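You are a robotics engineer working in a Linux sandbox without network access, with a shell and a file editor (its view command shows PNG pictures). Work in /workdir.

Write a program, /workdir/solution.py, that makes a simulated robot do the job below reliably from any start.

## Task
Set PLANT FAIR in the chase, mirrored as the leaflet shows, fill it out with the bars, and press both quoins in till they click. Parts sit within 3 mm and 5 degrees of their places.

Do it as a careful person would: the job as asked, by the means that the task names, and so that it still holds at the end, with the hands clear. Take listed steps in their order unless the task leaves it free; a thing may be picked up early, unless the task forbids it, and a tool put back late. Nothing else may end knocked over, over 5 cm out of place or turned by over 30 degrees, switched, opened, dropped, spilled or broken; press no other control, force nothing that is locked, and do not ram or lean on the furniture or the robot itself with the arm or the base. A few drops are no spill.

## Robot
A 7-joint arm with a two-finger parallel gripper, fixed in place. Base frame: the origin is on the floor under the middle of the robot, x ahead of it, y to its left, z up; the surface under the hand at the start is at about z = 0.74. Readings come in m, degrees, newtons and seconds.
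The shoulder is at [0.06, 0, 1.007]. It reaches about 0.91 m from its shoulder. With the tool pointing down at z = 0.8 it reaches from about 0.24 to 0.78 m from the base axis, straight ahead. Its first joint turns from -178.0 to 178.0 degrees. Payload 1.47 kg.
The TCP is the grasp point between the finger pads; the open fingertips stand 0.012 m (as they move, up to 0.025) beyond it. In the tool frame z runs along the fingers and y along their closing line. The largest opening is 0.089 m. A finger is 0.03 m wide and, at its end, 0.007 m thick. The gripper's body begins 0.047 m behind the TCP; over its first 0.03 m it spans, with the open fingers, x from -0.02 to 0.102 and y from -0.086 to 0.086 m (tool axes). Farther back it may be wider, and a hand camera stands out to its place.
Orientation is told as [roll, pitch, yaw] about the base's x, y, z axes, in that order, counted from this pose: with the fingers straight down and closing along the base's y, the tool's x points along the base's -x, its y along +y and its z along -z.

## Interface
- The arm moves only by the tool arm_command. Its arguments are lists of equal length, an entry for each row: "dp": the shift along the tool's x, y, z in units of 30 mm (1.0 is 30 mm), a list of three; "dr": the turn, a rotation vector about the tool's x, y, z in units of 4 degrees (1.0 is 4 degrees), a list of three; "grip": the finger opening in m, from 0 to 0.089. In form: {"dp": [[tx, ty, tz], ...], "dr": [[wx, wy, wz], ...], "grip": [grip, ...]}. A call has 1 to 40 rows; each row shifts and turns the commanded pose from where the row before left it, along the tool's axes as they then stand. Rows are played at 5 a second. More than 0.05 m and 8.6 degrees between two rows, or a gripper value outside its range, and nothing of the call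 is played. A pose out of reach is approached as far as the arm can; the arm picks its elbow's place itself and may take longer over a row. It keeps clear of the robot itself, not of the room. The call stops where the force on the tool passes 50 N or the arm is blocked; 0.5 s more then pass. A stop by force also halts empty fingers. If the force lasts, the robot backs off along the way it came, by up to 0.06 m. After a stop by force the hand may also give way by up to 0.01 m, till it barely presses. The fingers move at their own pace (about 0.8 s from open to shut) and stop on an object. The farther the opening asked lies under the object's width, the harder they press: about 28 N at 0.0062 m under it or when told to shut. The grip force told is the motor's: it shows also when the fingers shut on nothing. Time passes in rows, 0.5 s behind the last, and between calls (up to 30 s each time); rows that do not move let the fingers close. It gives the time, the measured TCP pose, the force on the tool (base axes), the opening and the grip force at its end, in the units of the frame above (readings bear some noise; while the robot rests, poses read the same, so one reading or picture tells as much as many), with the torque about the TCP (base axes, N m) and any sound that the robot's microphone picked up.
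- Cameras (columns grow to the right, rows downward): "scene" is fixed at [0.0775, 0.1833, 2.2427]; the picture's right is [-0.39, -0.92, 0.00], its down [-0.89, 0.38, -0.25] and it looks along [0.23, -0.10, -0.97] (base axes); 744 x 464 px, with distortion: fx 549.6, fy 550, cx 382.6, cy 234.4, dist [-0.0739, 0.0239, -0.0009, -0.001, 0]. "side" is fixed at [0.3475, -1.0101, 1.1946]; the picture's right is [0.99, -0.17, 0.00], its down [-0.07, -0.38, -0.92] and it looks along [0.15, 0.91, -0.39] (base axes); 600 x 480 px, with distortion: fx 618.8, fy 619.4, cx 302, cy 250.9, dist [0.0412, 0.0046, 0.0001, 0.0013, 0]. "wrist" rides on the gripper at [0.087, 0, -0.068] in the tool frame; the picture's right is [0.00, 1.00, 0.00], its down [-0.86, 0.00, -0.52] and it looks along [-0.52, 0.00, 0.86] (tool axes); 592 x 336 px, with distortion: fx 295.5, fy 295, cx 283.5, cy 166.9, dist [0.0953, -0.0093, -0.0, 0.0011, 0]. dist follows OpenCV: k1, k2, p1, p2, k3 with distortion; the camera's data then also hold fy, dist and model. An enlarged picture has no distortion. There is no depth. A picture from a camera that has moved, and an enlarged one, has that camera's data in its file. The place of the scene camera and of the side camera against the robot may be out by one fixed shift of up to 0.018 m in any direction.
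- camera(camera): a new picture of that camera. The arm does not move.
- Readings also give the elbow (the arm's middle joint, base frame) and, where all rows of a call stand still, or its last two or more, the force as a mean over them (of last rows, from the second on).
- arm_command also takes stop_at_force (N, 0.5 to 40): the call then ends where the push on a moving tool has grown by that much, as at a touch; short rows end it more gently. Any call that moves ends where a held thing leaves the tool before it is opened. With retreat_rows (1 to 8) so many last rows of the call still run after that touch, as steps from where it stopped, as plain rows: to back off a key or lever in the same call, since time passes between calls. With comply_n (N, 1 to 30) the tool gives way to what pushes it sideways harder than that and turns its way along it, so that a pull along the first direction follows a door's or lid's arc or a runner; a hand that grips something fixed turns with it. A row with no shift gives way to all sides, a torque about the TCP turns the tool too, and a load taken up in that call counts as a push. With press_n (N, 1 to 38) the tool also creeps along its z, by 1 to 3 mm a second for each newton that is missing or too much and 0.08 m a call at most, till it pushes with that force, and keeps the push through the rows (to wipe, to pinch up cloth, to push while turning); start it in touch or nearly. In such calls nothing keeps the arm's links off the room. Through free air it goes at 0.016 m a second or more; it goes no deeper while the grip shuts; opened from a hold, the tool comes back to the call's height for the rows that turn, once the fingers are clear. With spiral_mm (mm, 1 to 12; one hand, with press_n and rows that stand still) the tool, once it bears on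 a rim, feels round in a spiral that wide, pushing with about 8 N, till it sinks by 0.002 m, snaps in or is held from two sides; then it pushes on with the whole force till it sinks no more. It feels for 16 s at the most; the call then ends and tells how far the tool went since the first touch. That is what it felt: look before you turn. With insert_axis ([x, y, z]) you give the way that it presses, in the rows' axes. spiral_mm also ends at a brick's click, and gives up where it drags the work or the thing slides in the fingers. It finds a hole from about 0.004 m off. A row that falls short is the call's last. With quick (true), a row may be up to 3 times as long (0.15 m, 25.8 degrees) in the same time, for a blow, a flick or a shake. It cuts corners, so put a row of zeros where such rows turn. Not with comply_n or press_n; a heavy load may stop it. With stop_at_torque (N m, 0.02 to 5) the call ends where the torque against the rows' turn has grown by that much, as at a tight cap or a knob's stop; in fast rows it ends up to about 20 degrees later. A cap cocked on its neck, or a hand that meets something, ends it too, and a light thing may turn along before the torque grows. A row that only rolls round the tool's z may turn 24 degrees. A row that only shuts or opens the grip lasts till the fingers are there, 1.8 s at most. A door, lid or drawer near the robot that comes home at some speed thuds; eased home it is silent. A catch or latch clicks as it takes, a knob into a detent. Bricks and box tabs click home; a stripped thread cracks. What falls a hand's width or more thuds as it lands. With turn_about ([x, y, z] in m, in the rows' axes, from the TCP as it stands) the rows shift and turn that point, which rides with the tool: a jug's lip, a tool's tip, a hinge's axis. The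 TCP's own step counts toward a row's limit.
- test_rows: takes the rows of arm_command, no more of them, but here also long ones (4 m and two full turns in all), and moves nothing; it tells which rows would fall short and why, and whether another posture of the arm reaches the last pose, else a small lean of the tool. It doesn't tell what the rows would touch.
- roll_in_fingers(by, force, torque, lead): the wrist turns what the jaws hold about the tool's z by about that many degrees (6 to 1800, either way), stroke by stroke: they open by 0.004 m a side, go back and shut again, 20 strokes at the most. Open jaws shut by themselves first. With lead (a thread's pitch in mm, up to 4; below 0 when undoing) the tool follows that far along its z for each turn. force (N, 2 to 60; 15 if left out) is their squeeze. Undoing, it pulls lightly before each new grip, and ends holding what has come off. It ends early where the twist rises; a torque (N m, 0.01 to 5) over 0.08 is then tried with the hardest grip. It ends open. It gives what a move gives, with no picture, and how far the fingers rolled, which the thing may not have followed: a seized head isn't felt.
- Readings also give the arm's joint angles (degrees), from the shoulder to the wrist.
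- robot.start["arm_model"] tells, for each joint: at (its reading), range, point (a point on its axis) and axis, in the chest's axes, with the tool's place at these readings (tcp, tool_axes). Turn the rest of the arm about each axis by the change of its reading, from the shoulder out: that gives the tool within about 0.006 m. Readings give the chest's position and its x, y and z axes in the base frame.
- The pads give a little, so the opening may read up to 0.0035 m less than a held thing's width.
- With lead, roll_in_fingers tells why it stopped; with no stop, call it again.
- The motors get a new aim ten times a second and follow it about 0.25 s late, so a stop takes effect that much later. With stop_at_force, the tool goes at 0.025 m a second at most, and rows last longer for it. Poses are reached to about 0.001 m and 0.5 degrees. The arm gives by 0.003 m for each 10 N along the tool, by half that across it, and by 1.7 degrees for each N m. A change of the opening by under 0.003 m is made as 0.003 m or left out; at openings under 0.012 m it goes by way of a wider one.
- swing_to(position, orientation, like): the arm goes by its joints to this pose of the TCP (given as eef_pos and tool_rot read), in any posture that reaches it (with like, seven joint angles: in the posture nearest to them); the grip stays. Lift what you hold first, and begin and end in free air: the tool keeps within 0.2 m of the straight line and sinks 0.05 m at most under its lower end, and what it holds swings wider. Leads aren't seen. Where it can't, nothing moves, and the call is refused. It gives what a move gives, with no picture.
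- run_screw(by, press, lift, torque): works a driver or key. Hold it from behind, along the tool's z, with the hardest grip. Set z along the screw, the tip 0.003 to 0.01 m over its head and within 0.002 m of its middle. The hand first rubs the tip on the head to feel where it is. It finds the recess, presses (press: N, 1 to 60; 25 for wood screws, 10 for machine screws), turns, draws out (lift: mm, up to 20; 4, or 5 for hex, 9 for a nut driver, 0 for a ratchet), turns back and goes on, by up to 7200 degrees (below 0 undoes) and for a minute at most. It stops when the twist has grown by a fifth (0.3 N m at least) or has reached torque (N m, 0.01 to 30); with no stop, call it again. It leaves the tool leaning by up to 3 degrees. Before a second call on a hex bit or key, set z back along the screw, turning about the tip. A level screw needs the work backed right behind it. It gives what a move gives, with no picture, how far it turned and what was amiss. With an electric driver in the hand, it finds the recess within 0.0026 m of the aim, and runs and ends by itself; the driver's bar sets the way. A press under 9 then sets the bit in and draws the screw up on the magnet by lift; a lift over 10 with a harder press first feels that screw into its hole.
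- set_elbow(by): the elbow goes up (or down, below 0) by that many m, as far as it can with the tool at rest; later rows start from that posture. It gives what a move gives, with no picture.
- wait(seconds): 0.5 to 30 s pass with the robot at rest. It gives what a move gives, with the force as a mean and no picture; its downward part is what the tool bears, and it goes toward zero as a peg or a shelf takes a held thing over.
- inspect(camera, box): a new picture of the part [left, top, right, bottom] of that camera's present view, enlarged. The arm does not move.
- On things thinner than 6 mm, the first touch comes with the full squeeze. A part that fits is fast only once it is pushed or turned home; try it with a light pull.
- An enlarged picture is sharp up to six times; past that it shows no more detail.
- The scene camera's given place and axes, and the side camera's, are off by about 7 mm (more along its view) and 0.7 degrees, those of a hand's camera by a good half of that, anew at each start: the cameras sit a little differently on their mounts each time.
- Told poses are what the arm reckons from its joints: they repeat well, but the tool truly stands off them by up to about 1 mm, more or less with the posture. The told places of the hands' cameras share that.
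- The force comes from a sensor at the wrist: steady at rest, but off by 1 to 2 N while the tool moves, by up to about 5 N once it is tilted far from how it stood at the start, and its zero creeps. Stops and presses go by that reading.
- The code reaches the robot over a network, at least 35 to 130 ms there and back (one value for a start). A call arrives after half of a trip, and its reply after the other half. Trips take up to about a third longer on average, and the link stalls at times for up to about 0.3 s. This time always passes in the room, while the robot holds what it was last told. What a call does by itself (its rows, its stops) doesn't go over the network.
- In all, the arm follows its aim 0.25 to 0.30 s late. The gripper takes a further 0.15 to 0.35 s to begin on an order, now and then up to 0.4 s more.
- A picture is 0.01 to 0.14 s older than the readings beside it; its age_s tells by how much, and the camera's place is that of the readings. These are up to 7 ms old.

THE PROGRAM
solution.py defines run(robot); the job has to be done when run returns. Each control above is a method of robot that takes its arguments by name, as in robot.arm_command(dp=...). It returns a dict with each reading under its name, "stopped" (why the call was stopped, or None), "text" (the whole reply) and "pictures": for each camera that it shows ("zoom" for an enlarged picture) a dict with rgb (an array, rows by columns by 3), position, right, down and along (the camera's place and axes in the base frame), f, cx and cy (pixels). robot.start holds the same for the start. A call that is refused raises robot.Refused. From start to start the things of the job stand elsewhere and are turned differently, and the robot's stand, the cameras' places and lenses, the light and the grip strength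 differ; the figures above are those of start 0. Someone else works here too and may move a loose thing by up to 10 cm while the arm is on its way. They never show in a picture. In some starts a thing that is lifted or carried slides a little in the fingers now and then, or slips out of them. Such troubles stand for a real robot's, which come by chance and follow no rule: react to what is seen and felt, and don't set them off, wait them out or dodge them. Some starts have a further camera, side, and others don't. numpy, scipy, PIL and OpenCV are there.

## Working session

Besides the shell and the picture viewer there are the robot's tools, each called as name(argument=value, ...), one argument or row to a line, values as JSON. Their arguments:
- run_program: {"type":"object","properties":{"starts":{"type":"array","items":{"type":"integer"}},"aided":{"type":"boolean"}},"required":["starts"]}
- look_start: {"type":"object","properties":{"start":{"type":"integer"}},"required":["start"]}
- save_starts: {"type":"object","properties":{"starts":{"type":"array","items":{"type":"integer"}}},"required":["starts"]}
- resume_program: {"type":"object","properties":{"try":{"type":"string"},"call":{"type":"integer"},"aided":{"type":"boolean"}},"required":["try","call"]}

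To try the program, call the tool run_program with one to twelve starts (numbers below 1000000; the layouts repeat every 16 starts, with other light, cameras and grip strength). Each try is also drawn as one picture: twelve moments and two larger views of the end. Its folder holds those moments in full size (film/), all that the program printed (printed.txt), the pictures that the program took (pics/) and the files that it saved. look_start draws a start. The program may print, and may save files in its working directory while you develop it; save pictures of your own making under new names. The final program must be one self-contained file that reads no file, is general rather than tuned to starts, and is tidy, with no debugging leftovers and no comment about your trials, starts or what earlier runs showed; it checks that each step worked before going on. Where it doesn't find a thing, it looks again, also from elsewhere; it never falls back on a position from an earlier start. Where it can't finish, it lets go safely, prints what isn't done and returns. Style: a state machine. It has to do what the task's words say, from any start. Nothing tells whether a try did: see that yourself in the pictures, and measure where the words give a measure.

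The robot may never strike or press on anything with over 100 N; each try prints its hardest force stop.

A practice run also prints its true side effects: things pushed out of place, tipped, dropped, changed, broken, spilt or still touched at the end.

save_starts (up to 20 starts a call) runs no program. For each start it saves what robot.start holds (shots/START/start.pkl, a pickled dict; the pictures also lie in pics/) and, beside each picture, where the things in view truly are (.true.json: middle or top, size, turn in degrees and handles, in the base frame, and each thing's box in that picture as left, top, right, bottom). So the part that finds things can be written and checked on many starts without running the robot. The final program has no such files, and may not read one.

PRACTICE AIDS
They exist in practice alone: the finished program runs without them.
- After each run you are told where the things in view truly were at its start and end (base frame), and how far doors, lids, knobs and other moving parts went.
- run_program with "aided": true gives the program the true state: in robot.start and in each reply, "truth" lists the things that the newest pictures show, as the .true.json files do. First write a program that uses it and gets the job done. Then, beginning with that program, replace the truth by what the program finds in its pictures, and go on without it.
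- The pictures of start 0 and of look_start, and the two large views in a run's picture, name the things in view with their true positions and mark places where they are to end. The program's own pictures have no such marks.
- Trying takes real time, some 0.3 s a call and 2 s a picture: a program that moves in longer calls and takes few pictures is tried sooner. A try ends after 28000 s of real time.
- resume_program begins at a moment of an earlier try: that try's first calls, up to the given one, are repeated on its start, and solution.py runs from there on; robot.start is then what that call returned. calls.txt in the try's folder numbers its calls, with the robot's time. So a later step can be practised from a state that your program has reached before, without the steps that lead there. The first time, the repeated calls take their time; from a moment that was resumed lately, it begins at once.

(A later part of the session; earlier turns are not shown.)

```bash
cd /workdir; ls; wc -l src/*.py; ls runs | tail -12
```

```text
build.sh
dev
pics
runs
shots
solution.py
src
src_013
src_018
start0
v
   64 src/a_head.py
  157 src/b_shapes.py
  483 src/c_vision.py
  155 src/d_arm.py
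  195 src/e_plan.py
  407 src/f_job.py
   38 src/z_dev.py
 1499 total
015_start1
016_start1
017_start1
018_start16
018_start18
018_start19
018_start20
019_start20
020_start21
020_start22
020_start23
020_start24
```

```bash
cd /workdir; cat src/f_job.py
```

```text
# ------------------------------------------------------------------------------------ the job

TABLE = 740.0           # roughly; the fingers feel for the true height
RETRIES = ((0, 0), (-0.8, -0.8), (0.8, 0.8), (-0.8, 0.8), (0.8, -0.8), (-1.6, -1.6), (1.6, 1.6))
LOOK = 310.0            # from the camera to a part that it looks at


class Job:
    """The state machine: each state does one step, checks it, and returns the next state."""

    def __init__(self, robot):
        self.arm = Arm(robot)
        self.slots = forme()
        self.table, self.grey, self.chase, self.fixtures = TABLE, None, None, None
        self.parts = []         # what lies about
        self.leads = []         # where the wanted part may be
        self.reference = None   # views of the chase from when all in it was last in order
        self.slot = self.part = self.located = self.grasp = self.planner = self.held = None
        self.surveys = self.setbacks = 0

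    def run(self, state):
        while state:
            trace(self, state)
            try:
                state = state()
            except (Setback, self.arm.robot.Refused) as trouble:
                print('Setback:', trouble)
                say('SETBACK', trouble)
                self.setbacks += 1
                state = None if state == self.finish else self.recover if self.setbacks < 40 else self.finish
        missing = [slot.name for slot in self.slots if not slot.done()]
        print('Not done: ' + ', '.join(missing) if missing else 'The forme is set and both quoins have clicked.')

    def known(self):
        return self.parts + [slot.part for slot in self.slots if slot.part]

    # -- looking

    def over(self, point, height=430, roll=0, twist=0):
        """The pose from which the camera looks down at this point, as steeply as the arm's reach allows."""
        radius, bearing = to_polar(frame(point))[:2]
        slant = np.arctan2(np.clip(radius, 300, 830) - np.clip(radius, 420, 690), height)
        turned = flat(0, 0, 0, bearing + twist) @ frame(turn=(roll, 0, 0)) @ hand((0, 0, 0), 0, SIGHT + np.degrees(slant))
        return viewpoint(around_shoulder(np.clip(radius, 300, 830), bearing, self.table), turned, height / np.cos(slant))

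    def views_from(self, poses):
        views = []
        for pose in poses:
            go = self.arm.swing if views else self.arm.travel
            go(pose)
            views.append(self.arm.look())
        return views

    def both_sides(self, point, height=340, twist=0):
        return self.views_from([self.over(point, height, roll, twist) for roll in (-18, 18)])

    def chase_views(self):
        return self.both_sides(apply(self.chase, (-15, 0, 0)), 430, yaw_of(self.chase) - to_polar(self.chase)[1])

    def view_from(self, pose, box=FAR_BOX):
        self.arm.move(pose, rest=2)
        return self.arm.look(box)

    def survey(self):
        """Views of the whole table, each time from a little elsewhere."""
        shift = (0, 9, -9)[self.surveys % 3]
        self.surveys += 1
        stations = ((360, 0), (360, 42), (590, 50), (800, 42), (800, 14), (590, 17), (590, -17), (800, -14), (800, -42),
                    (590, -50), (360, -42))
        return self.views_from([self.over(around_shoulder(radius, bearing + shift, 0)) for radius, bearing in stations])

    def take_stock(self, views):
        survey = Survey(views, self.table, self.grey)
        parts = survey.find_parts(self.chase)
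        self.fixtures, oddments = survey.fixtures(self.chase, parts)
        self.parts, self.leads = parts + oddments, [self.chase[:3, 3]] + [thing.middle() for thing in oddments]
        say('stock', len(self.parts), ''.join(sorted(p.shape.name[:1] for p in parts)), [(o.middle()[:2], o.shape.size[:2]) for o in oddments])

    def seek(self, point):
        """The state that looks for the wanted part near this point."""
        self.parts = [part for part in self.parts if part is not self.part]
        self.leads = [point]
        return self.relocate

    def look_at_held(self):
        """Measures whether the part has slid in the fingers; tells whether it was seen there."""
        arm, shape = self.arm, self.part.shape
        views, expected = [arm.look(HELD_BOX)], arm.pose @ self.held
        across = np.abs(self.held[1, :3]) > 0.7
        best, least = expected, 0.1 + fit_edges(views, shape, expected, (0.3, 0.3, 0.3, 0, 0, 0))[1]
        for wide in (2, 6):
            pose, score = fit_edges(views, shape, expected, np.r_[np.where(across, 0.3, wide), np.where(across, wide, 0)])
            slide = inverse(expected) @ pose
            say('  held', least - 0.1, score, agreement(views, shape, pose), slide[:3, 3], turn_of(slide), arm.width)
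            if score > least:
                best, least = pose, score
        self.held = inverse(arm.pose) @ best
        return agreement(views, shape, best) > 0.55

    # -- states

    def begin(self):
        self.arm.swing(self.over(around_shoulder(420, 0, TABLE)))
        return self.find_chase

    def find_chase(self):
        self.views = self.survey()
        survey = Survey(self.views, self.table)
        self.grey, self.chase = survey.grey, survey.find_chase()
        if self.chase is not None:
            return self.calibrate
        return self.find_chase if self.surveys < 3 else self.finish

    def calibrate(self):
        """Measures the chase and the camera's seat on the hand, by touch and from several sides."""
        arm, middle, yaw = self.arm, self.chase[:3, 3], yaw_of(self.chase)
        far, near = [], []
        for aside, twist, tilt, distance in ((-130, 0, 28, 420), (130, 0, 28, 420), (-20, 90, 0, 320), (20, -90, 0, 320)):
            arm.swing(viewpoint(apply(self.chase, (0, aside, 0)), hand(middle, yaw + twist, tilt), distance))
            far.append(arm.look(HELD_BOX))
        arm.opening = 0.0
        arm.move(on_floor(hand(middle, yaw - 90), 0, middle[2] + 35))
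        touched = not arm.feel(raised(arm.pose, -28)) or not arm.feel(raised(arm.pose, -20), 3, 0.8)
        middle = np.append(middle[:2], arm.pose[2, 3] - fingertips(0))
        arm.move(raised(arm.pose, 40))
        for twist in (-90, 0, 90):
            near.append(self.view_from(on_floor(hand(middle + 15 * heading(yaw + twist), yaw + twist), 0, middle[2] + 40),
                                       HELD_BOX))
        arm.opening = OPEN
        chase = flat(*middle, yaw)
        for views, spread in ((far, (7, 7, 5, 0.5, 0.5, 2)), (far + near, (1, 1, 0.7, 0.2, 0.2, 0.3))):
            found = resect(views, chase, spread)
            if not (touched and found):
                return self.find_chase if self.surveys < 3 else self.finish
            arm.mount, chase = found
            for view in far + near + self.views:
                view.pose = view.told @ arm.mount
        self.chase, self.table = chase, middle[2] - BED_HIGH
        self.take_stock(self.views)
        return self.check

    def search(self):
        self.take_stock(self.survey())
        return self.choose

    def relocate(self):
        """Finds out how the wanted part lies, after it has fallen, been put aside or been moved."""
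        slot, near = self.slot, np.append(self.leads.pop()[:2], self.table)
        colour, known = SHAPES[slot.name].colour, self.known() + [Part(CHASE, self.chase)]

        def look(views, references):
            cues = []
            for view, earlier in zip(views, references):
                new = additions(view, known, colour, self.grey)
                cues.append(likelihood(view, new | changes(view, earlier, self.chase) if earlier else new, colour, self.grey))
            return locate(views, cues, slot.name, near, self.fixtures)
        by_chase = np.all(np.abs(apply(inverse(self.chase), near)[:2]) < (130, 190))
        part = by_chase and look(self.chase_views(), self.reference) or look(self.both_sides(near), (None, None))
        if not part:
            return self.relocate if self.leads else self.search
        say('  located', part.shape.upright, (inverse(self.chase) @ part.pose)[:3, 3], yaw_of(part.pose), part.lean())
        if slot.holds(part, self.chase):
            slot.part = part
            return self.check
        self.parts = [other for other in self.parts if not part.covers(other.pose[None, :3, 3] + 5 * UP, 0)[0]] + [part]
        self.located = part
        return self.choose

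    def choose(self):
        """Takes the next place to be filled, a part for it and a grasp."""
        self.slot = slot = next((slot for slot in self.slots if not slot.done()), None)
        located, self.located = self.located, None
        if slot is None or slot.tries == 14:
            return self.finish
        slot.tries += 1
        if slot.part:
            return self.lock
        for part in sorted((part for part in self.parts if part.shape.name == slot.name),
                           key=lambda part: (part is not located, part.distance(SHOULDER))):
            others = [other for other in self.known() if other is not part]
            self.part, self.planner = part, Planner(self.fixtures, self.table, others, slot, self.chase)
            self.grasp = self.planner.next_grasp(part) or self.planner.grasp_to_fetch(part)
            if self.grasp:
                say(slot.name, self.grasp.purpose, to_polar(self.grasp.pose()), self.grasp.opening, self.grasp.hold[2, 3] - fingertips(self.grasp.width))
                return self.pick if part is located else self.approach
            say('NO GRASP', slot.name)
            if part is located:
                return self.finish
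        return self.relocate if self.leads else self.search

    def approach(self):
        """Looks at the part from over its grasp."""
        arm, part = self.arm, self.grasp.part
        pose = viewpoint(part.middle(), self.grasp.pose(), LOOK)
        arm.opening = OPEN
        view, = self.views_from([pose if reachable(pose, 15) else self.over(part.middle(), LOOK)])
        shapes = [part.shape] if part.shape.name in GLYPHS else RESTING[part.shape.name]
        seen = identify(view, shapes, part.pose, (1.5, 1.5, 0, 0, 0, 1.5), self.grey)
        say('  seen', agreement([view], seen.shape, seen.pose), (inverse(part.pose) @ seen.pose)[:3, 3], part.turn_to(seen.pose))
        if agreement([view], seen.shape, seen.pose) < 0.55 or seen.shape is not part.shape or abs(part.turn_to(seen.pose)) > 10:
            return self.seek(part.middle())
        part.pose = seen.pose
        return self.pick

    def pick(self):
        arm, grasp, shape = self.arm, self.grasp, self.part.shape
        pose = grasp.pose()
        arm.opening = grasp.opening
        if np.linalg.norm(turn_of(inverse(arm.pose) @ pose)) > 15:
            arm.travel(drawn_back(pose))
        else:
            arm.move(drawn_back(pose), rest=2)
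        if not arm.feel(pose, rest=2) and np.linalg.norm(arm.pose[:3, 3] - pose[:3, 3]) > 2.5:
            raise Setback(f'the fingers met something on the way to the {shape.name}')
        arm.grip(0)
        say('  grip', arm.width, grasp.width, (inverse(pose) @ arm.pose)[:3, 3], arm.reply['force'])
        if not -4 < arm.width - grasp.width < 3:
            raise Setback(f'the fingers missed the {shape.name}')
        held = inverse(grasp.hold if grasp.shut is None else grasp.shut)
        if grasp.purpose == 'set':
            expected = flat(*(arm.pose @ held)[:2, 3], self.part.pose[2, 3], yaw_of(arm.pose @ held))
            views = [arm.look(HELD_BOX)]
            across = np.abs(held[1, :2]) > 0.7
            seen, score = fit_edges(views, shape, expected, (*np.where(across, 0.3, 1.5), 0, 0, 0, 0))
            say('  gripped', score, agreement(views, shape, seen), (inverse(expected) @ seen)[:3, 3])
            if agreement(views, shape, seen) < 0.55:
                grasp.purpose, seen = 'fetch', expected
            held = inverse(arm.pose) @ seen
        self.held = held
        self.parts.remove(self.part)
        return {'set': self.carry, 'fetch': self.set_aside, 'turn': self.turn_over}[grasp.purpose]

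    def bring(self, goal):
        """Carries the held part to over this pose, turning it well away from the leaflet."""
        arm = self.arm
        ends = [raised(pose, self.table + CARRY - Part(self.part.shape, pose @ self.held).bottom()) for pose in (arm.pose, goal)]
        inner = [from_polar(np.clip(polar[0], *INNER), *polar[1:]) for polar in map(to_polar, ends)]
        arm.move(ends[0], pace=15)
        arm.move(*inner, ends[1], pace=30, rest=2)
        self.check_grip()

    def holding(self):
        return self.held is not None and self.arm.width > self.grasp.width - 5

    def check_grip(self):
        if not self.holding():
            raise Setback(f'the {self.slot.name} is no longer in the fingers')

    def let_go(self, extra):
        """Opens the fingers and draws them back; returns where the part was."""
        arm = self.arm
        point, self.held = (arm.pose @ self.held)[:3, 3], None
        arm.grip(arm.width + extra)
        arm.move(drawn_back(arm.pose), pace=15)
        arm.opening = OPEN
        return point

    def set_aside(self):
        """Puts the held part on a free spot within easy reach."""
        arm = self.arm
        for _ in range(2):
            spot = self.planner.spot(arm.pose, self.part.shape, self.held, arm.width)
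            if spot is None:
                return self.finish
            self.bring(spot)
            if arm.feel(raised(spot, 4), 3):
                arm.feel(raised(spot, 0.3), 3, 1)
            say('  aside', to_polar(spot), (arm.pose @ self.held)[:3, 3], turn_of(arm.pose @ self.held))
            if arm.pose[2, 3] < spot[2, 3] + 9:
                break
            paint(self.planner.heights, Part(self.part.shape, spot @ self.held).footprint(20), TYPE_HIGH)
        return self.seek(self.let_go(14))

    def turn_over(self):
        """Rolls the held part over till it falls onto its next side when it is let go."""
        arm, grasp = self.arm, self.grasp
        end = grasp.part.pose @ grasp.after
        arm.move(raised(arm.pose, 25), raised(end, 25), raised(end, 8), pace=15)
        self.check_grip()
        arm.feel(end, 3, 1.5)
        return self.seek(self.let_go(12))

    def goal(self, offset, foot):
        """The TCP's pose that holds the part this far beside its goal and this high over the bed."""
        return self.chase @ flat(*np.add(offset, self.slot.pack), foot) @ self.slot.place @ inverse(self.held)

    def carry(self):
        """Brings the part over its place and looks how it sits in the fingers."""
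        self.bring(self.goal(self.slot.entry, 0))
        return self.insert if self.look_at_held() else self.set_aside

    def insert(self):
        """Lets the part down, trying a little to each side if it catches, and lets go of it."""
        arm, slot = self.arm, self.slot
        level = self.goal(slot.entry, 0)
        foot = max(0.4, (on_floor(level, arm.width, self.chase[2, 3] + slot.floor) - level)[2, 3])
        sill = max(foot, slot.sill)
        for shift in RETRIES:
            entry = np.add(slot.entry, shift)
            arm.move(self.goal(entry, 26), rest=2)
            free = arm.feel(self.goal(entry, sill), 3, 2.5, rest=2)
            at = inverse(self.chase) @ arm.pose @ self.held
            say('  down', free, foot, at[:3, 3] - slot.place[:3, 3], turn_of(inverse(slot.place) @ at), arm.reply['force'])
            if at[2, 3] < sill + 1.5:
                break
        else:
            return self.set_aside
        if slot.entry != slot.drop:
            arm.feel(self.goal(slot.drop, sill), 5, 1, rest=2)
        if sill > foot:
            arm.feel(self.goal(slot.drop, foot), 3, 1, rest=2)
        at = inverse(self.chase) @ arm.pose @ self.held
        say('  at', at[:3, 3] - slot.place[:3, 3], turn_of(inverse(slot.place) @ at), arm.reply['force'], bool(arm.reply['stopped']))
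        self.let_go(5)
        slot.part = Part(self.part.shape, self.chase @ flat(*slot.pack) @ slot.place)
        return self.push if any(slot.drop) else self.check

    def push(self):
        """Pushes the part home with the sides of both fingers."""
        arm, slot = self.arm, self.slot
        length = np.linalg.norm(slot.drop)
        shape, direction = slot.part.shape, -np.append(slot.drop, 0) / length
        back = abs(shape.size @ (direction @ slot.place[:3, :3])) / 2 + FINGER_WIDE / 2
        yaw = yaw_of(self.chase) + angle_of(direction)
        arm.opening = 45.0

        def behind(gap, height):
            point = slot.part.pose[:3, 3] - (back + gap) * heading(yaw)
            return on_floor(hand(point, yaw), arm.opening, point[2] + height)
        arm.move(behind(length + 5, 35), rest=3)
        if arm.feel(behind(length + 5, 3)):
            free = arm.feel(behind(3, 3), 5, 3) and arm.feel(behind(0, 3), 4, 0.7, rest=2)
            say('  push', free, (inverse(self.chase) @ arm.pose)[:3, 3] - (inverse(self.chase) @ behind(0, 3))[:3, 3], arm.reply['force'])
        away = frame(-3 * heading(yaw)) @ arm.pose
        arm.move(away, raised(away, 35), pace=15)
        arm.opening = OPEN
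        return self.check

    def check(self):
        """Looks whether all that has been set sits in its place."""
        views = self.chase_views()
        for slot in self.slots:
            if slot.part is None:
                continue
            part, tops = slot.part, slot.part.shape.from_above()
            level, score = fit_edges(views, tops, part.pose, leeway(tops, 1, 1.5, level=True))
            free, better = fit_edges(views, tops, level, leeway(tops, 2, 3, level=False))
            part.pose = free if better > score + 0.1 else level
            off = inverse(self.chase) @ part.pose
            if slot is self.slot or better > score + 0.05 or np.linalg.norm(off[:2, 3] - slot.place[:2, 3]) > 1.8 or agreement(views, tops, part.pose) < 0.7: say('  check', slot.name, score, better, agreement(views, tops, part.pose), off[:3, 3] - slot.place[:3, 3], wrap(yaw_of(off) - yaw_of(slot.place), 180), (inverse(level) @ free)[2, 3], Part(tops, free).lean())
            if agreement(views, tops, part.pose) < 0.55 or not slot.holds(part, self.chase):
                say('MISPLACED', slot.name)
                self.slot, self.part, slot.part = slot, part, None
                slot.tries += 1
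                return self.seek(part.middle()) if slot.tries < 14 else self.finish
        self.reference = views
        return self.choose

    def lock(self):
        """Presses the quoin down, harder each time, till it clicks."""
        arm, slot = self.arm, self.slot
        bed = self.chase[2, 3]
        arm.opening = 0.0
        arm.travel(on_floor(hand(slot.part.middle(), yaw_of(self.chase @ slot.place)), 0, bed + 36))
        arm.feel(raised(arm.pose, -22), 3, 1.5)
        say('  touch', arm.pose[2, 3] - fingertips(0) - bed, arm.reply['force'])
        for force in (16, 28, 38):
            arm.play([], rest=10, press_n=force)
            say('  press', arm.pose[2, 3] - fingertips(0) - bed, arm.reply['force'], arm.reply.get('heard'))
            if arm.reply.get('heard'):
                break
        slot.locked = bool(arm.reply.get('heard')) or arm.pose[2, 3] - fingertips(0) < bed + QUOIN_HIGH + 0.5
        arm.move(raised(arm.pose, 40), pace=15)
        arm.opening = OPEN
        return self.check

    def recover(self):
        """Gets the hand free after a setback and finds out how things stand."""
        arm = self.arm
        arm.grip(arm.opening)
        if self.holding():
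            return self.set_aside
        lost, self.held = self.held, None
        point = (arm.pose @ lost)[:3, 3] if lost is not None else self.part and self.part.middle()
        if arm.opening == 0 and self.grasp:
            arm.grip(self.grasp.opening)
        arm.play(way(arm.pose, drawn_back(arm.pose), 15))
        arm.opening = OPEN
        if self.reference is None:
            return self.find_chase
        return self.check if self.slot is None or self.slot.part else self.seek(point) if self.part else self.search

    def finish(self):
        """Sets down what is still held and takes the hand away."""
        arm = self.arm
        if self.holding():
            arm.feel(raised(arm.pose, -CARRY - 20), 3)
            self.let_go(10)
        arm.opening = OPEN
        arm.travel(self.over(around_shoulder(420, 0, 0)))


def run(robot):
    job = Job(robot)
    job.run(job.begin)
```

```bash
cd /workdir; cat src/a_head.py src/b_shapes.py src/d_arm.py
```

```text
"""Sets the forme PLANT FAIR in the chase and locks it up with the two quoins.

Lengths are in mm and angles in degrees; a pose is a 4 x 4 matrix in the robot's base frame.
"""
import functools
import itertools
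from dataclasses import dataclass, replace

import cv2
import numpy as np
from scipy.optimize import least_squares
from scipy.spatial.transform import Rotation


# ---------------------------------------------------------------------------------- geometry

def frame(shift=(0, 0, 0), turn=(0, 0, 0)):
    """The pose with this shift and this rotation vector."""
    pose = np.eye(4)
    pose[:3, :3] = cv2.Rodrigues(np.radians(np.array(turn, float)))[0]
    pose[:3, 3] = shift
    return pose


def flat(x, y, z=0.0, yaw=0.0):
    return frame((x, y, z), (0, 0, yaw))


def inverse(pose):
    return np.linalg.inv(pose)


def apply(pose, points):
    return np.asarray(points, float) @ pose[:3, :3].T + pose[:3, 3]


def turn_of(pose):
    return Rotation.from_matrix(pose[:3, :3]).as_rotvec(degrees=True)


def angle_of(vector):
    return np.degrees(np.arctan2(vector[1], vector[0]))


def yaw_of(pose):
    return angle_of(pose[:2, 0])


def heading(angle):
    return np.array([np.cos(np.radians(angle)), np.sin(np.radians(angle)), 0.0])


def wrap(angle, period=360):
    return (angle + period / 2) % period - period / 2


def rectangle(x0, x1, y0, y1):
    return np.array([(x0, y0), (x1, y0), (x1, y1), (x0, y1)], float)


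def corners(low, high):
    return np.array(list(itertools.product(*zip(low, high))), float)


# ------------------------------------------------------------------------------------ shapes

UP = np.array([0.0, 0.0, 1.0])


def rim(outline, z, upper, spacing):
    """Edge samples along an outline that has the material on its left.

    A sample holds a point, the edge's direction and the normals of the faces that show it.
    """
    samples = []
    for a, b in zip(outline, np.roll(outline, -1, axis=0)):
        length = np.linalg.norm(b - a)
        along = np.append(b - a, 0) / length
        out = np.cross(along, UP)
        count = int(np.clip(length / spacing, 1, 14))
        for t in (np.arange(count) + 1) / (count + 1):
            samples.append([np.append(a + t * (b - a), z), along, out, UP if upper else out])
    return np.array(samples)


def box_edges(low, high):
    samples = []
    for along, u, v in ((0, 1, 2), (1, 2, 0), (2, 0, 1)):
        count = int(np.clip((high[along] - low[along]) / 2, 4, 14))
        for su, sv, t in itertools.product((0, 1), (0, 1), np.linspace(0.12, 0.88, count)):
            share = np.empty(3)
            share[[along, u, v]] = t, su, sv
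            axes = np.eye(3)
            samples.append([low + share * (high - low), axes[along], axes[u] * (2 * su - 1), axes[v] * (2 * sv - 1)])
    return np.array(samples)


def outlines(*texts):
    return [np.array(text.split(), float).reshape(-1, 2) for text in texts]


def flower():
    petal = ((-30, 5.6), (-17, 7.5), (-7, 8.8), (7, 8.8), (17, 7.5))
    bloom = np.array([r * heading(30 + 60 * k + a)[:2] for k in range(6) for a, r in petal])
    diamond = np.array([(4.1, 0), (0, 4.5), (-4.1, 0), (0, -4.5)])
    return [bloom, diamond + (0, 13.95), diamond - (0, 13.95)]


# The mirrored faces of the type, upright, as (right, up); counters run clockwise.
GLYPHS = {
    'T': outlines('-11.6 18.6 -11.6 11.4 -3.4 11.4 -3.4 -18.6 3.4 -18.6 3.4 11.4 11.6 11.4 11.6 18.6'),
    'N': outlines('-13.5 18.6 -13.5 -18.6 -5.6 -18.6 6.7 5.3 6.7 -18.6 13.5 -18.6 13.5 18.6 5.6 18.6 '
                  '-6.7 -5.3 -6.7 18.6'),
    'A': outlines('-4.2 18.6 -14.5 -18.6 -7.3 -18.6 -5.2 -11.4 5.2 -11.4 7.3 -18.6 14.5 -18.6 4.2 18.6',
                  '0 7.3 3.5 -5.1 -3.5 -5.1'),
    'L': outlines('9.5 18.6 2.7 18.6 2.7 -11.6 -9.5 -11.6 -9.5 -18.6 9.5 -18.6'),
    'P': outlines('12 18.6 -2 18.6 -7.5 16.8 -11 12.6 -12 7 -11 1.4 -7.5 -2.8 -2 -4.5 5.2 -4.5 5.2 -18.6 12 -18.6',
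                  '5.2 11.7 5.2 2.4 -2.6 2.4 -5.2 5 -5.2 9.1 -2.6 11.7'),
    'R': outlines('12.6 18.6 -2.5 18.6 -8.2 16.8 -11.6 12.6 -12.6 7 -11.7 1.6 -9 -2.4 -5.3 -4.4 -12.3 -18.6 '
                  '-5.1 -18.6 2.1 -4.5 5.6 -4.5 5.6 -18.6 12.6 -18.6',
                  '5.6 11.8 5.6 2.4 -3.2 2.4 -5.8 5 -5.8 9.2 -3.2 11.8'),
    'I': outlines('-3.7 18.6 -3.7 -18.6 3.7 -18.6 3.7 18.6'),
    'F': outlines('10.1 18.6 -10.1 18.6 -10.1 11.6 3.2 11.6 3.2 3.2 -6.9 3.2 -6.9 -3.7 3.2 -3.7 3.2 -18.6 10.1 -18.6'),
    'E': outlines('10.5 18.6 -10.5 18.6 -10.5 11.6 3.6 11.6 3.6 3.4 -7.3 3.4 -7.3 -3.4 3.6 -3.4 3.6 -11.6 '
                  '-10.5 -11.6 -10.5 -18.6 10.5 -18.6'),
    'flower': flower(),
}
TYPE_WIDTHS = {'T': 27, 'N': 31, 'A': 33, 'L': 23, 'P': 28, 'R': 29, 'I': 14, 'F': 24, 'E': 25, 'flower': 21}
TYPE_LENGTH, TYPE_BODY, TYPE_HIGH = 42, 20.0, 23.3
BAR_HIGH, QUOIN_HIGH = 16.8, 21.0
PLAY = 0.4          # a part is this much smaller than its cell in the forme


@dataclass(eq=False)
class Shape:
    """A part as it rests: z points up from the middle of its foot."""
    name: str
    colour: str
    boxes: np.ndarray           # lowest and highest corner of the body, which the fingers hold, and of what is on it
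    edges: np.ndarray
    solid: int = 1              # so many of the boxes hide what is behind them
    two_way: bool = True        # the same after half a turn
    upright: np.ndarray = None  # the next quarter turn toward its foot, if it has fallen over

    def __post_init__(self):
        self.size, self.middle = np.ptp(self.boxes[0], axis=0), self.boxes[0].mean(axis=0)
        self.extent = np.array([self.boxes[:, 0].min(axis=0), self.boxes[:, 1].max(axis=0)])

    def toppled(self, turn):
        """The same part after this turn off its foot."""
        pose = frame(turn=turn)
        pose[:3, 3] = -apply(pose, self.middle) * (1, 1, 0) - apply(pose, self.extent)[:, 2].min() * UP
        edges = self.edges @ pose[:3, :3].T
        edges[:, 0] += pose[:3, 3]
        return replace(self, boxes=np.sort(apply(pose, self.boxes), axis=1), edges=edges, two_way=False,
                       upright=-90 * np.sign(turn))

    def from_above(self):
        """Only what shows of it between its neighbours in the chase."""
        return replace(self, edges=self.edges[self.edges[:, 0, 2] > self.size[2] - 0.1])


def box(length, width, z0, z1):
    return np.array([(-length / 2, -width / 2, z0), (length / 2, width / 2, z1)])


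def block(name):
    length, width = TYPE_LENGTH - PLAY, TYPE_WIDTHS[name] - PLAY
    body, relief = box(length, width, 0, TYPE_BODY), box(length - 4.4, width - 4, TYPE_BODY, TYPE_HIGH)
    edges = [rim(outline[:, ::-1] * (1, -1), z, z == TYPE_HIGH, 2.5) for outline in GLYPHS[name] for z in relief[:, 2]]
    return Shape(name, 'wood', np.array([body, relief]), np.concatenate([box_edges(*body)] + edges),
                 two_way=name in ('N', 'I', 'flower'))


def bar(name, colour, length, width):
    body = box(length - PLAY, width - PLAY, 0, BAR_HIGH)
    return Shape(name, colour, body[None], box_edges(*body))


def quoin(name, length):
    boxes = np.array([box(length, 15.8, 0, 15.9), box(33, 11, 15.9, QUOIN_HIGH)])
    return Shape(name, 'brass', boxes, np.concatenate([box_edges(*each) for each in boxes]), solid=2)


def oddment(length, width):
    """Something small that wasn't recognised."""
    return Shape('oddment', '', box(length, width, 0, 40)[None], None)


SHAPES = {shape.name: shape for shape in [block(name) for name in GLYPHS] + [
    bar('long metal bar', 'metal', 184, 25), bar('short metal bar', 'metal', 114, 25),
    bar('reglet', 'red', 142, 13), bar('long wooden bar', 'wood', 142, 17), bar('short wooden bar', 'wood', 114, 17),
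    quoin('long quoin', 78.8), quoin('short quoin', 52.8)]}


def resting(shape):
    """The ways in which a part can lie that can be told apart."""
    turns = {'brass': [(90, 0, 0), (180, 0, 0)], 'metal': [(90, 0, 0)], 'red': [(90, 0, 0)], 'wood': []}[shape.colour]
    if shape.name in GLYPHS:
        turns = [(90, 0, 0), (-90, 0, 0), (180, 0, 0), (0, 90, 0), (0, -90, 0)]
    return [shape] + [shape.toppled(turn) for turn in turns]


RESTING = {name: resting(shape) for name, shape in SHAPES.items()}

# The chase: x points to its head and y to its left, from the middle of its bed.
HEAD, SIDE, WALL, NOTCH, FOOT_NOTCH, SIDE_NOTCH = 70.15, 92.63, 26.05, 17.0, 40.4, 27.4
BED_HIGH, WALL_HIGH = 8.1, 16.1
OPENING = np.array([
    (HEAD, SIDE), (HEAD, -SIDE), (SIDE_NOTCH, -SIDE), (SIDE_NOTCH, -SIDE - NOTCH), (-SIDE_NOTCH, -SIDE - NOTCH),
    (-SIDE_NOTCH, -SIDE), (-HEAD, -SIDE), (-HEAD, -FOOT_NOTCH), (-HEAD - NOTCH, -FOOT_NOTCH),
    (-HEAD - NOTCH, FOOT_NOTCH), (-HEAD, FOOT_NOTCH), (-HEAD, SIDE)])
OUTSIDE = rectangle(-HEAD - WALL, HEAD + WALL, -SIDE - WALL, SIDE + WALL)
PLATE, CLAMPS = rectangle(-105, 105, -131, 131), rectangle(-12, 12, -152, 152)
LABEL = rectangle(76.2, 90.6, -25.15, 25.15)
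CHASE = Shape('chase', 'metal', box(*np.ptp(PLATE, axis=0), -BED_HIGH, WALL_HIGH)[None], solid=0, edges=np.concatenate(
    [rim(outline, z, z > 0, 5) for outline in (OPENING, OUTSIDE) for z in (0, WALL_HIGH)]
    + [rim(LABEL, WALL_HIGH, True, 3)]))
LEAFLET_SLOPE = 1.75


# --------------------------------------------------------------------------------------- arm

SHOULDER = np.array([60.0, 0.0, 1007.0])
ARM_LENGTH, WRIST_BACK, WRIST_ASIDE = 648.8, 246.8, 76.0
OPEN, FINGER_WIDE = 89.0, 30.0
FINGER_BACK = ((6.6, 0), (6.6, 8), (13.2, 8.3), (13.2, 16), (14, 24), (16, 28), (26, 42))    # (thick, from the tip)
LENS = np.array([87.0, 0.0, -68.0])
FAR_BOX, HELD_BOX = [104, 0, 464, 204], [28, 0, 556, 300]       # ahead of the fingers; with them
SIGHT = 21.0        # the middle of FAR_BOX lies this far off the fingers' direction
INNER = (380, 580)  # between these distances from the shoulder the hand can turn freely
HIGH = 950.0        # and at this height it is well over the parts
CARRY = 42.0        # a carried part's foot keeps this far over the table
DOWN = np.diag([1.0, -1.0, -1.0, 1.0])


class Setback(Exception):
    """A step hasn't worked, and the table has to be looked at again."""


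def fingertips(opening):
    """How far the fingers reach beyond the TCP."""
    return np.interp(opening, (0, 12, 20, 30, 45, 60, 75, 89), (24.3, 25.3, 25.2, 25.0, 23.7, 21.2, 17.3, 12.3))


def hand(position, yaw, tilt=0.0):
    """The TCP's pose with the camera toward yaw, and the fingers leaning that way by tilt."""
    return flat(*position, yaw) @ frame(turn=(0, -tilt, 0)) @ DOWN


def raised(pose, by):
    return flat(0, 0, by) @ pose


def drawn_back(pose):
    """Back along the fingers, till they are over the parts."""
    return pose @ frame((0, 0, 32 / pose[2, 2]))


def around_shoulder(radius, bearing, z):
    return SHOULDER * (1, 1, 0) + radius * heading(bearing) + z * UP


def to_polar(pose):
    """Radius, bearing and height of the TCP; the hand's twist against the arm; its lean outward and sideways."""
    offset = pose[:2, 3] - SHOULDER[:2]
    local = flat(0, 0, 0, -angle_of(offset)) @ pose
    lean = np.degrees(np.arccos(np.clip(-local[2, 2], -1, 1))) * heading(angle_of(local[:2, 2]))
    twist = yaw_of(frame(turn=np.cross(UP, lean)) @ local)
    return np.array([np.linalg.norm(offset), angle_of(offset), pose[2, 3], twist, *lean[:2]])


def from_polar(radius, bearing, z, twist, outward, sideways):
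    return (flat(*around_shoulder(radius, bearing, z), bearing) @ frame(turn=(sideways, -outward, 0))
            @ flat(0, 0, 0, twist) @ DOWN)


def reachable(pose, spare=4.0):
    wrist = apply(pose, (0, 0, -WRIST_BACK)) - SHOULDER
    along = wrist @ pose[:3, 2]
    stretch = np.hypot(along, np.sqrt(wrist @ wrist - along ** 2) - WRIST_ASIDE)
    twist, lean = abs(to_polar(pose)[3]), np.linalg.norm(to_polar(pose)[4:])
    return stretch < ARM_LENGTH - spare and np.linalg.norm(wrist[:2]) > 240 and twist < 165 - 0.7 * lean


def way(start, goal, pace, eased=True):
    """Poses from start to goal that go around the shoulder, at most pace apart."""
    a, b = to_polar(start), to_polar(goal)
    change = b - a
    length = np.linalg.norm(change[:3] * (1, np.radians(max(a[0], b[0])), 1))
    turn = abs(change[1] + change[3]) + np.linalg.norm(change[4:]) + np.radians(abs(change[1])) * np.linalg.norm(b[4:])
    count = int(np.ceil(max(length / pace, turn / 8.2) * (1.25 if eased else 1)))
    shares = np.arange(1, count + 1) / max(count, 1)
    if eased:
        shares -= 0.25 * np.sin(2 * np.pi * shares) / (2 * np.pi)
    return [from_polar(*(a + share * change)) for share in shares]


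def viewpoint(point, pose, distance):
    """The pose, turned like this one, from which the camera has this point in the middle of FAR_BOX."""
    sight = LENS + distance * np.array([-np.sin(np.radians(SIGHT)), 0, np.cos(np.radians(SIGHT))])
    return frame(point - apply(pose, sight)) @ pose


class Arm:
    def __init__(self, robot):
        self.robot = robot
        self.opening = OPEN
        self.mount = np.eye(4)
        self.note(robot.start)

    def note(self, reply):
        self.reply = reply
        self.pose = frame(1000 * np.array(reply['eef_pos']))
        self.pose[:3, :3] = Rotation.from_euler('xyz', reply['tool_rot'], degrees=True).as_matrix() * (-1, 1, -1)
        self.aim = self.pose
        self.width = 1000 * reply['gripper_width']

    def swing(self, pose):
        """Goes there by the joints, into the posture with the elbow up."""
        angles = Rotation.from_matrix(pose[:3, :3] * (-1, 1, -1)).as_euler('xyz', degrees=True)
        _, bearing, _, twist, _, _ = to_polar(pose).tolist()
        self.note(self.robot.swing_to(position=(pose[:3, 3] / 1000).tolist(), orientation=angles.tolist(),
                                      like=[bearing, 0, 0, 110, 0, 55, -twist]))
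        if self.reply['stopped']:
            raise Setback(self.reply['stopped'])

    def play(self, poses, rest=0, **options):
        """Goes through these poses, one for each row; tells whether it got to the last.

        The arm ends each move a little off its aim, so over short moves the aim is taken as a running mean.
        """
        poses = [self.aim] + poses
        steps = [inverse(a) @ b for a, b in zip(poses, poses[1:])] + [np.eye(4)] * rest
        for first in range(0, len(steps), 40):
            rows = steps[first:first + 40]
            self.note(self.robot.arm_command(dp=[(row[:3, 3] / 30).tolist() for row in rows],
                                             dr=[(turn_of(row) / 4).tolist() for row in rows],
                                             grip=[self.opening / 1000] * len(rows), **options))
            if 'left the tool' in (self.reply['stopped'] or ''):
                raise Setback('a part has slipped out of the fingers')
            if self.reply['stopped'] or any('out of reach' in key for key in self.reply):
                return False
        miss = inverse(poses[-1]) @ self.pose
        if sum(np.linalg.norm(step[:3, 3]) for step in steps) < 60 and np.linalg.norm(miss[:3, 3]) < 2.5:
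            self.aim = poses[-1] @ frame(0.4 * miss[:3, 3], 0.4 * turn_of(miss)) if len(poses) > 1 else poses[0]
        return True

    def move(self, *goals, pace=48, rest=0):
        """Goes through free air."""
        poses = [self.aim]
        for goal in goals:
            poses += way(poses[-1], goal, pace)
        if not self.play(poses[1:], rest):
            raise Setback(self.reply['stopped'] or 'a pose is out of reach')

    def travel(self, goal):
        """Takes the empty hand there; it turns and sweeps round only high up and well short of the leaflet."""
        start, end = (from_polar(np.clip(radius, *INNER), bearing, max(z, HIGH), twist, 0, 0)
                      for radius, bearing, z, twist, _, _ in map(to_polar, (self.pose, goal)))
        self.move(start)
        self.swing(end)
        self.move(goal, rest=2)

    def feel(self, goal, force=4.0, pace=4.0, rest=0):
        """Goes slowly till it touches something; tells whether the way was free."""
        return self.play(way(self.aim, goal, pace, eased=False), rest, stop_at_force=force)

    def grip(self, opening):
        self.opening = float(np.clip(opening, 0, OPEN))
        self.play([], rest=5)

    def look(self, box=FAR_BOX):
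        return View(self.robot.inspect(camera='wrist', box=box)['pictures']['zoom'], self.mount)
```

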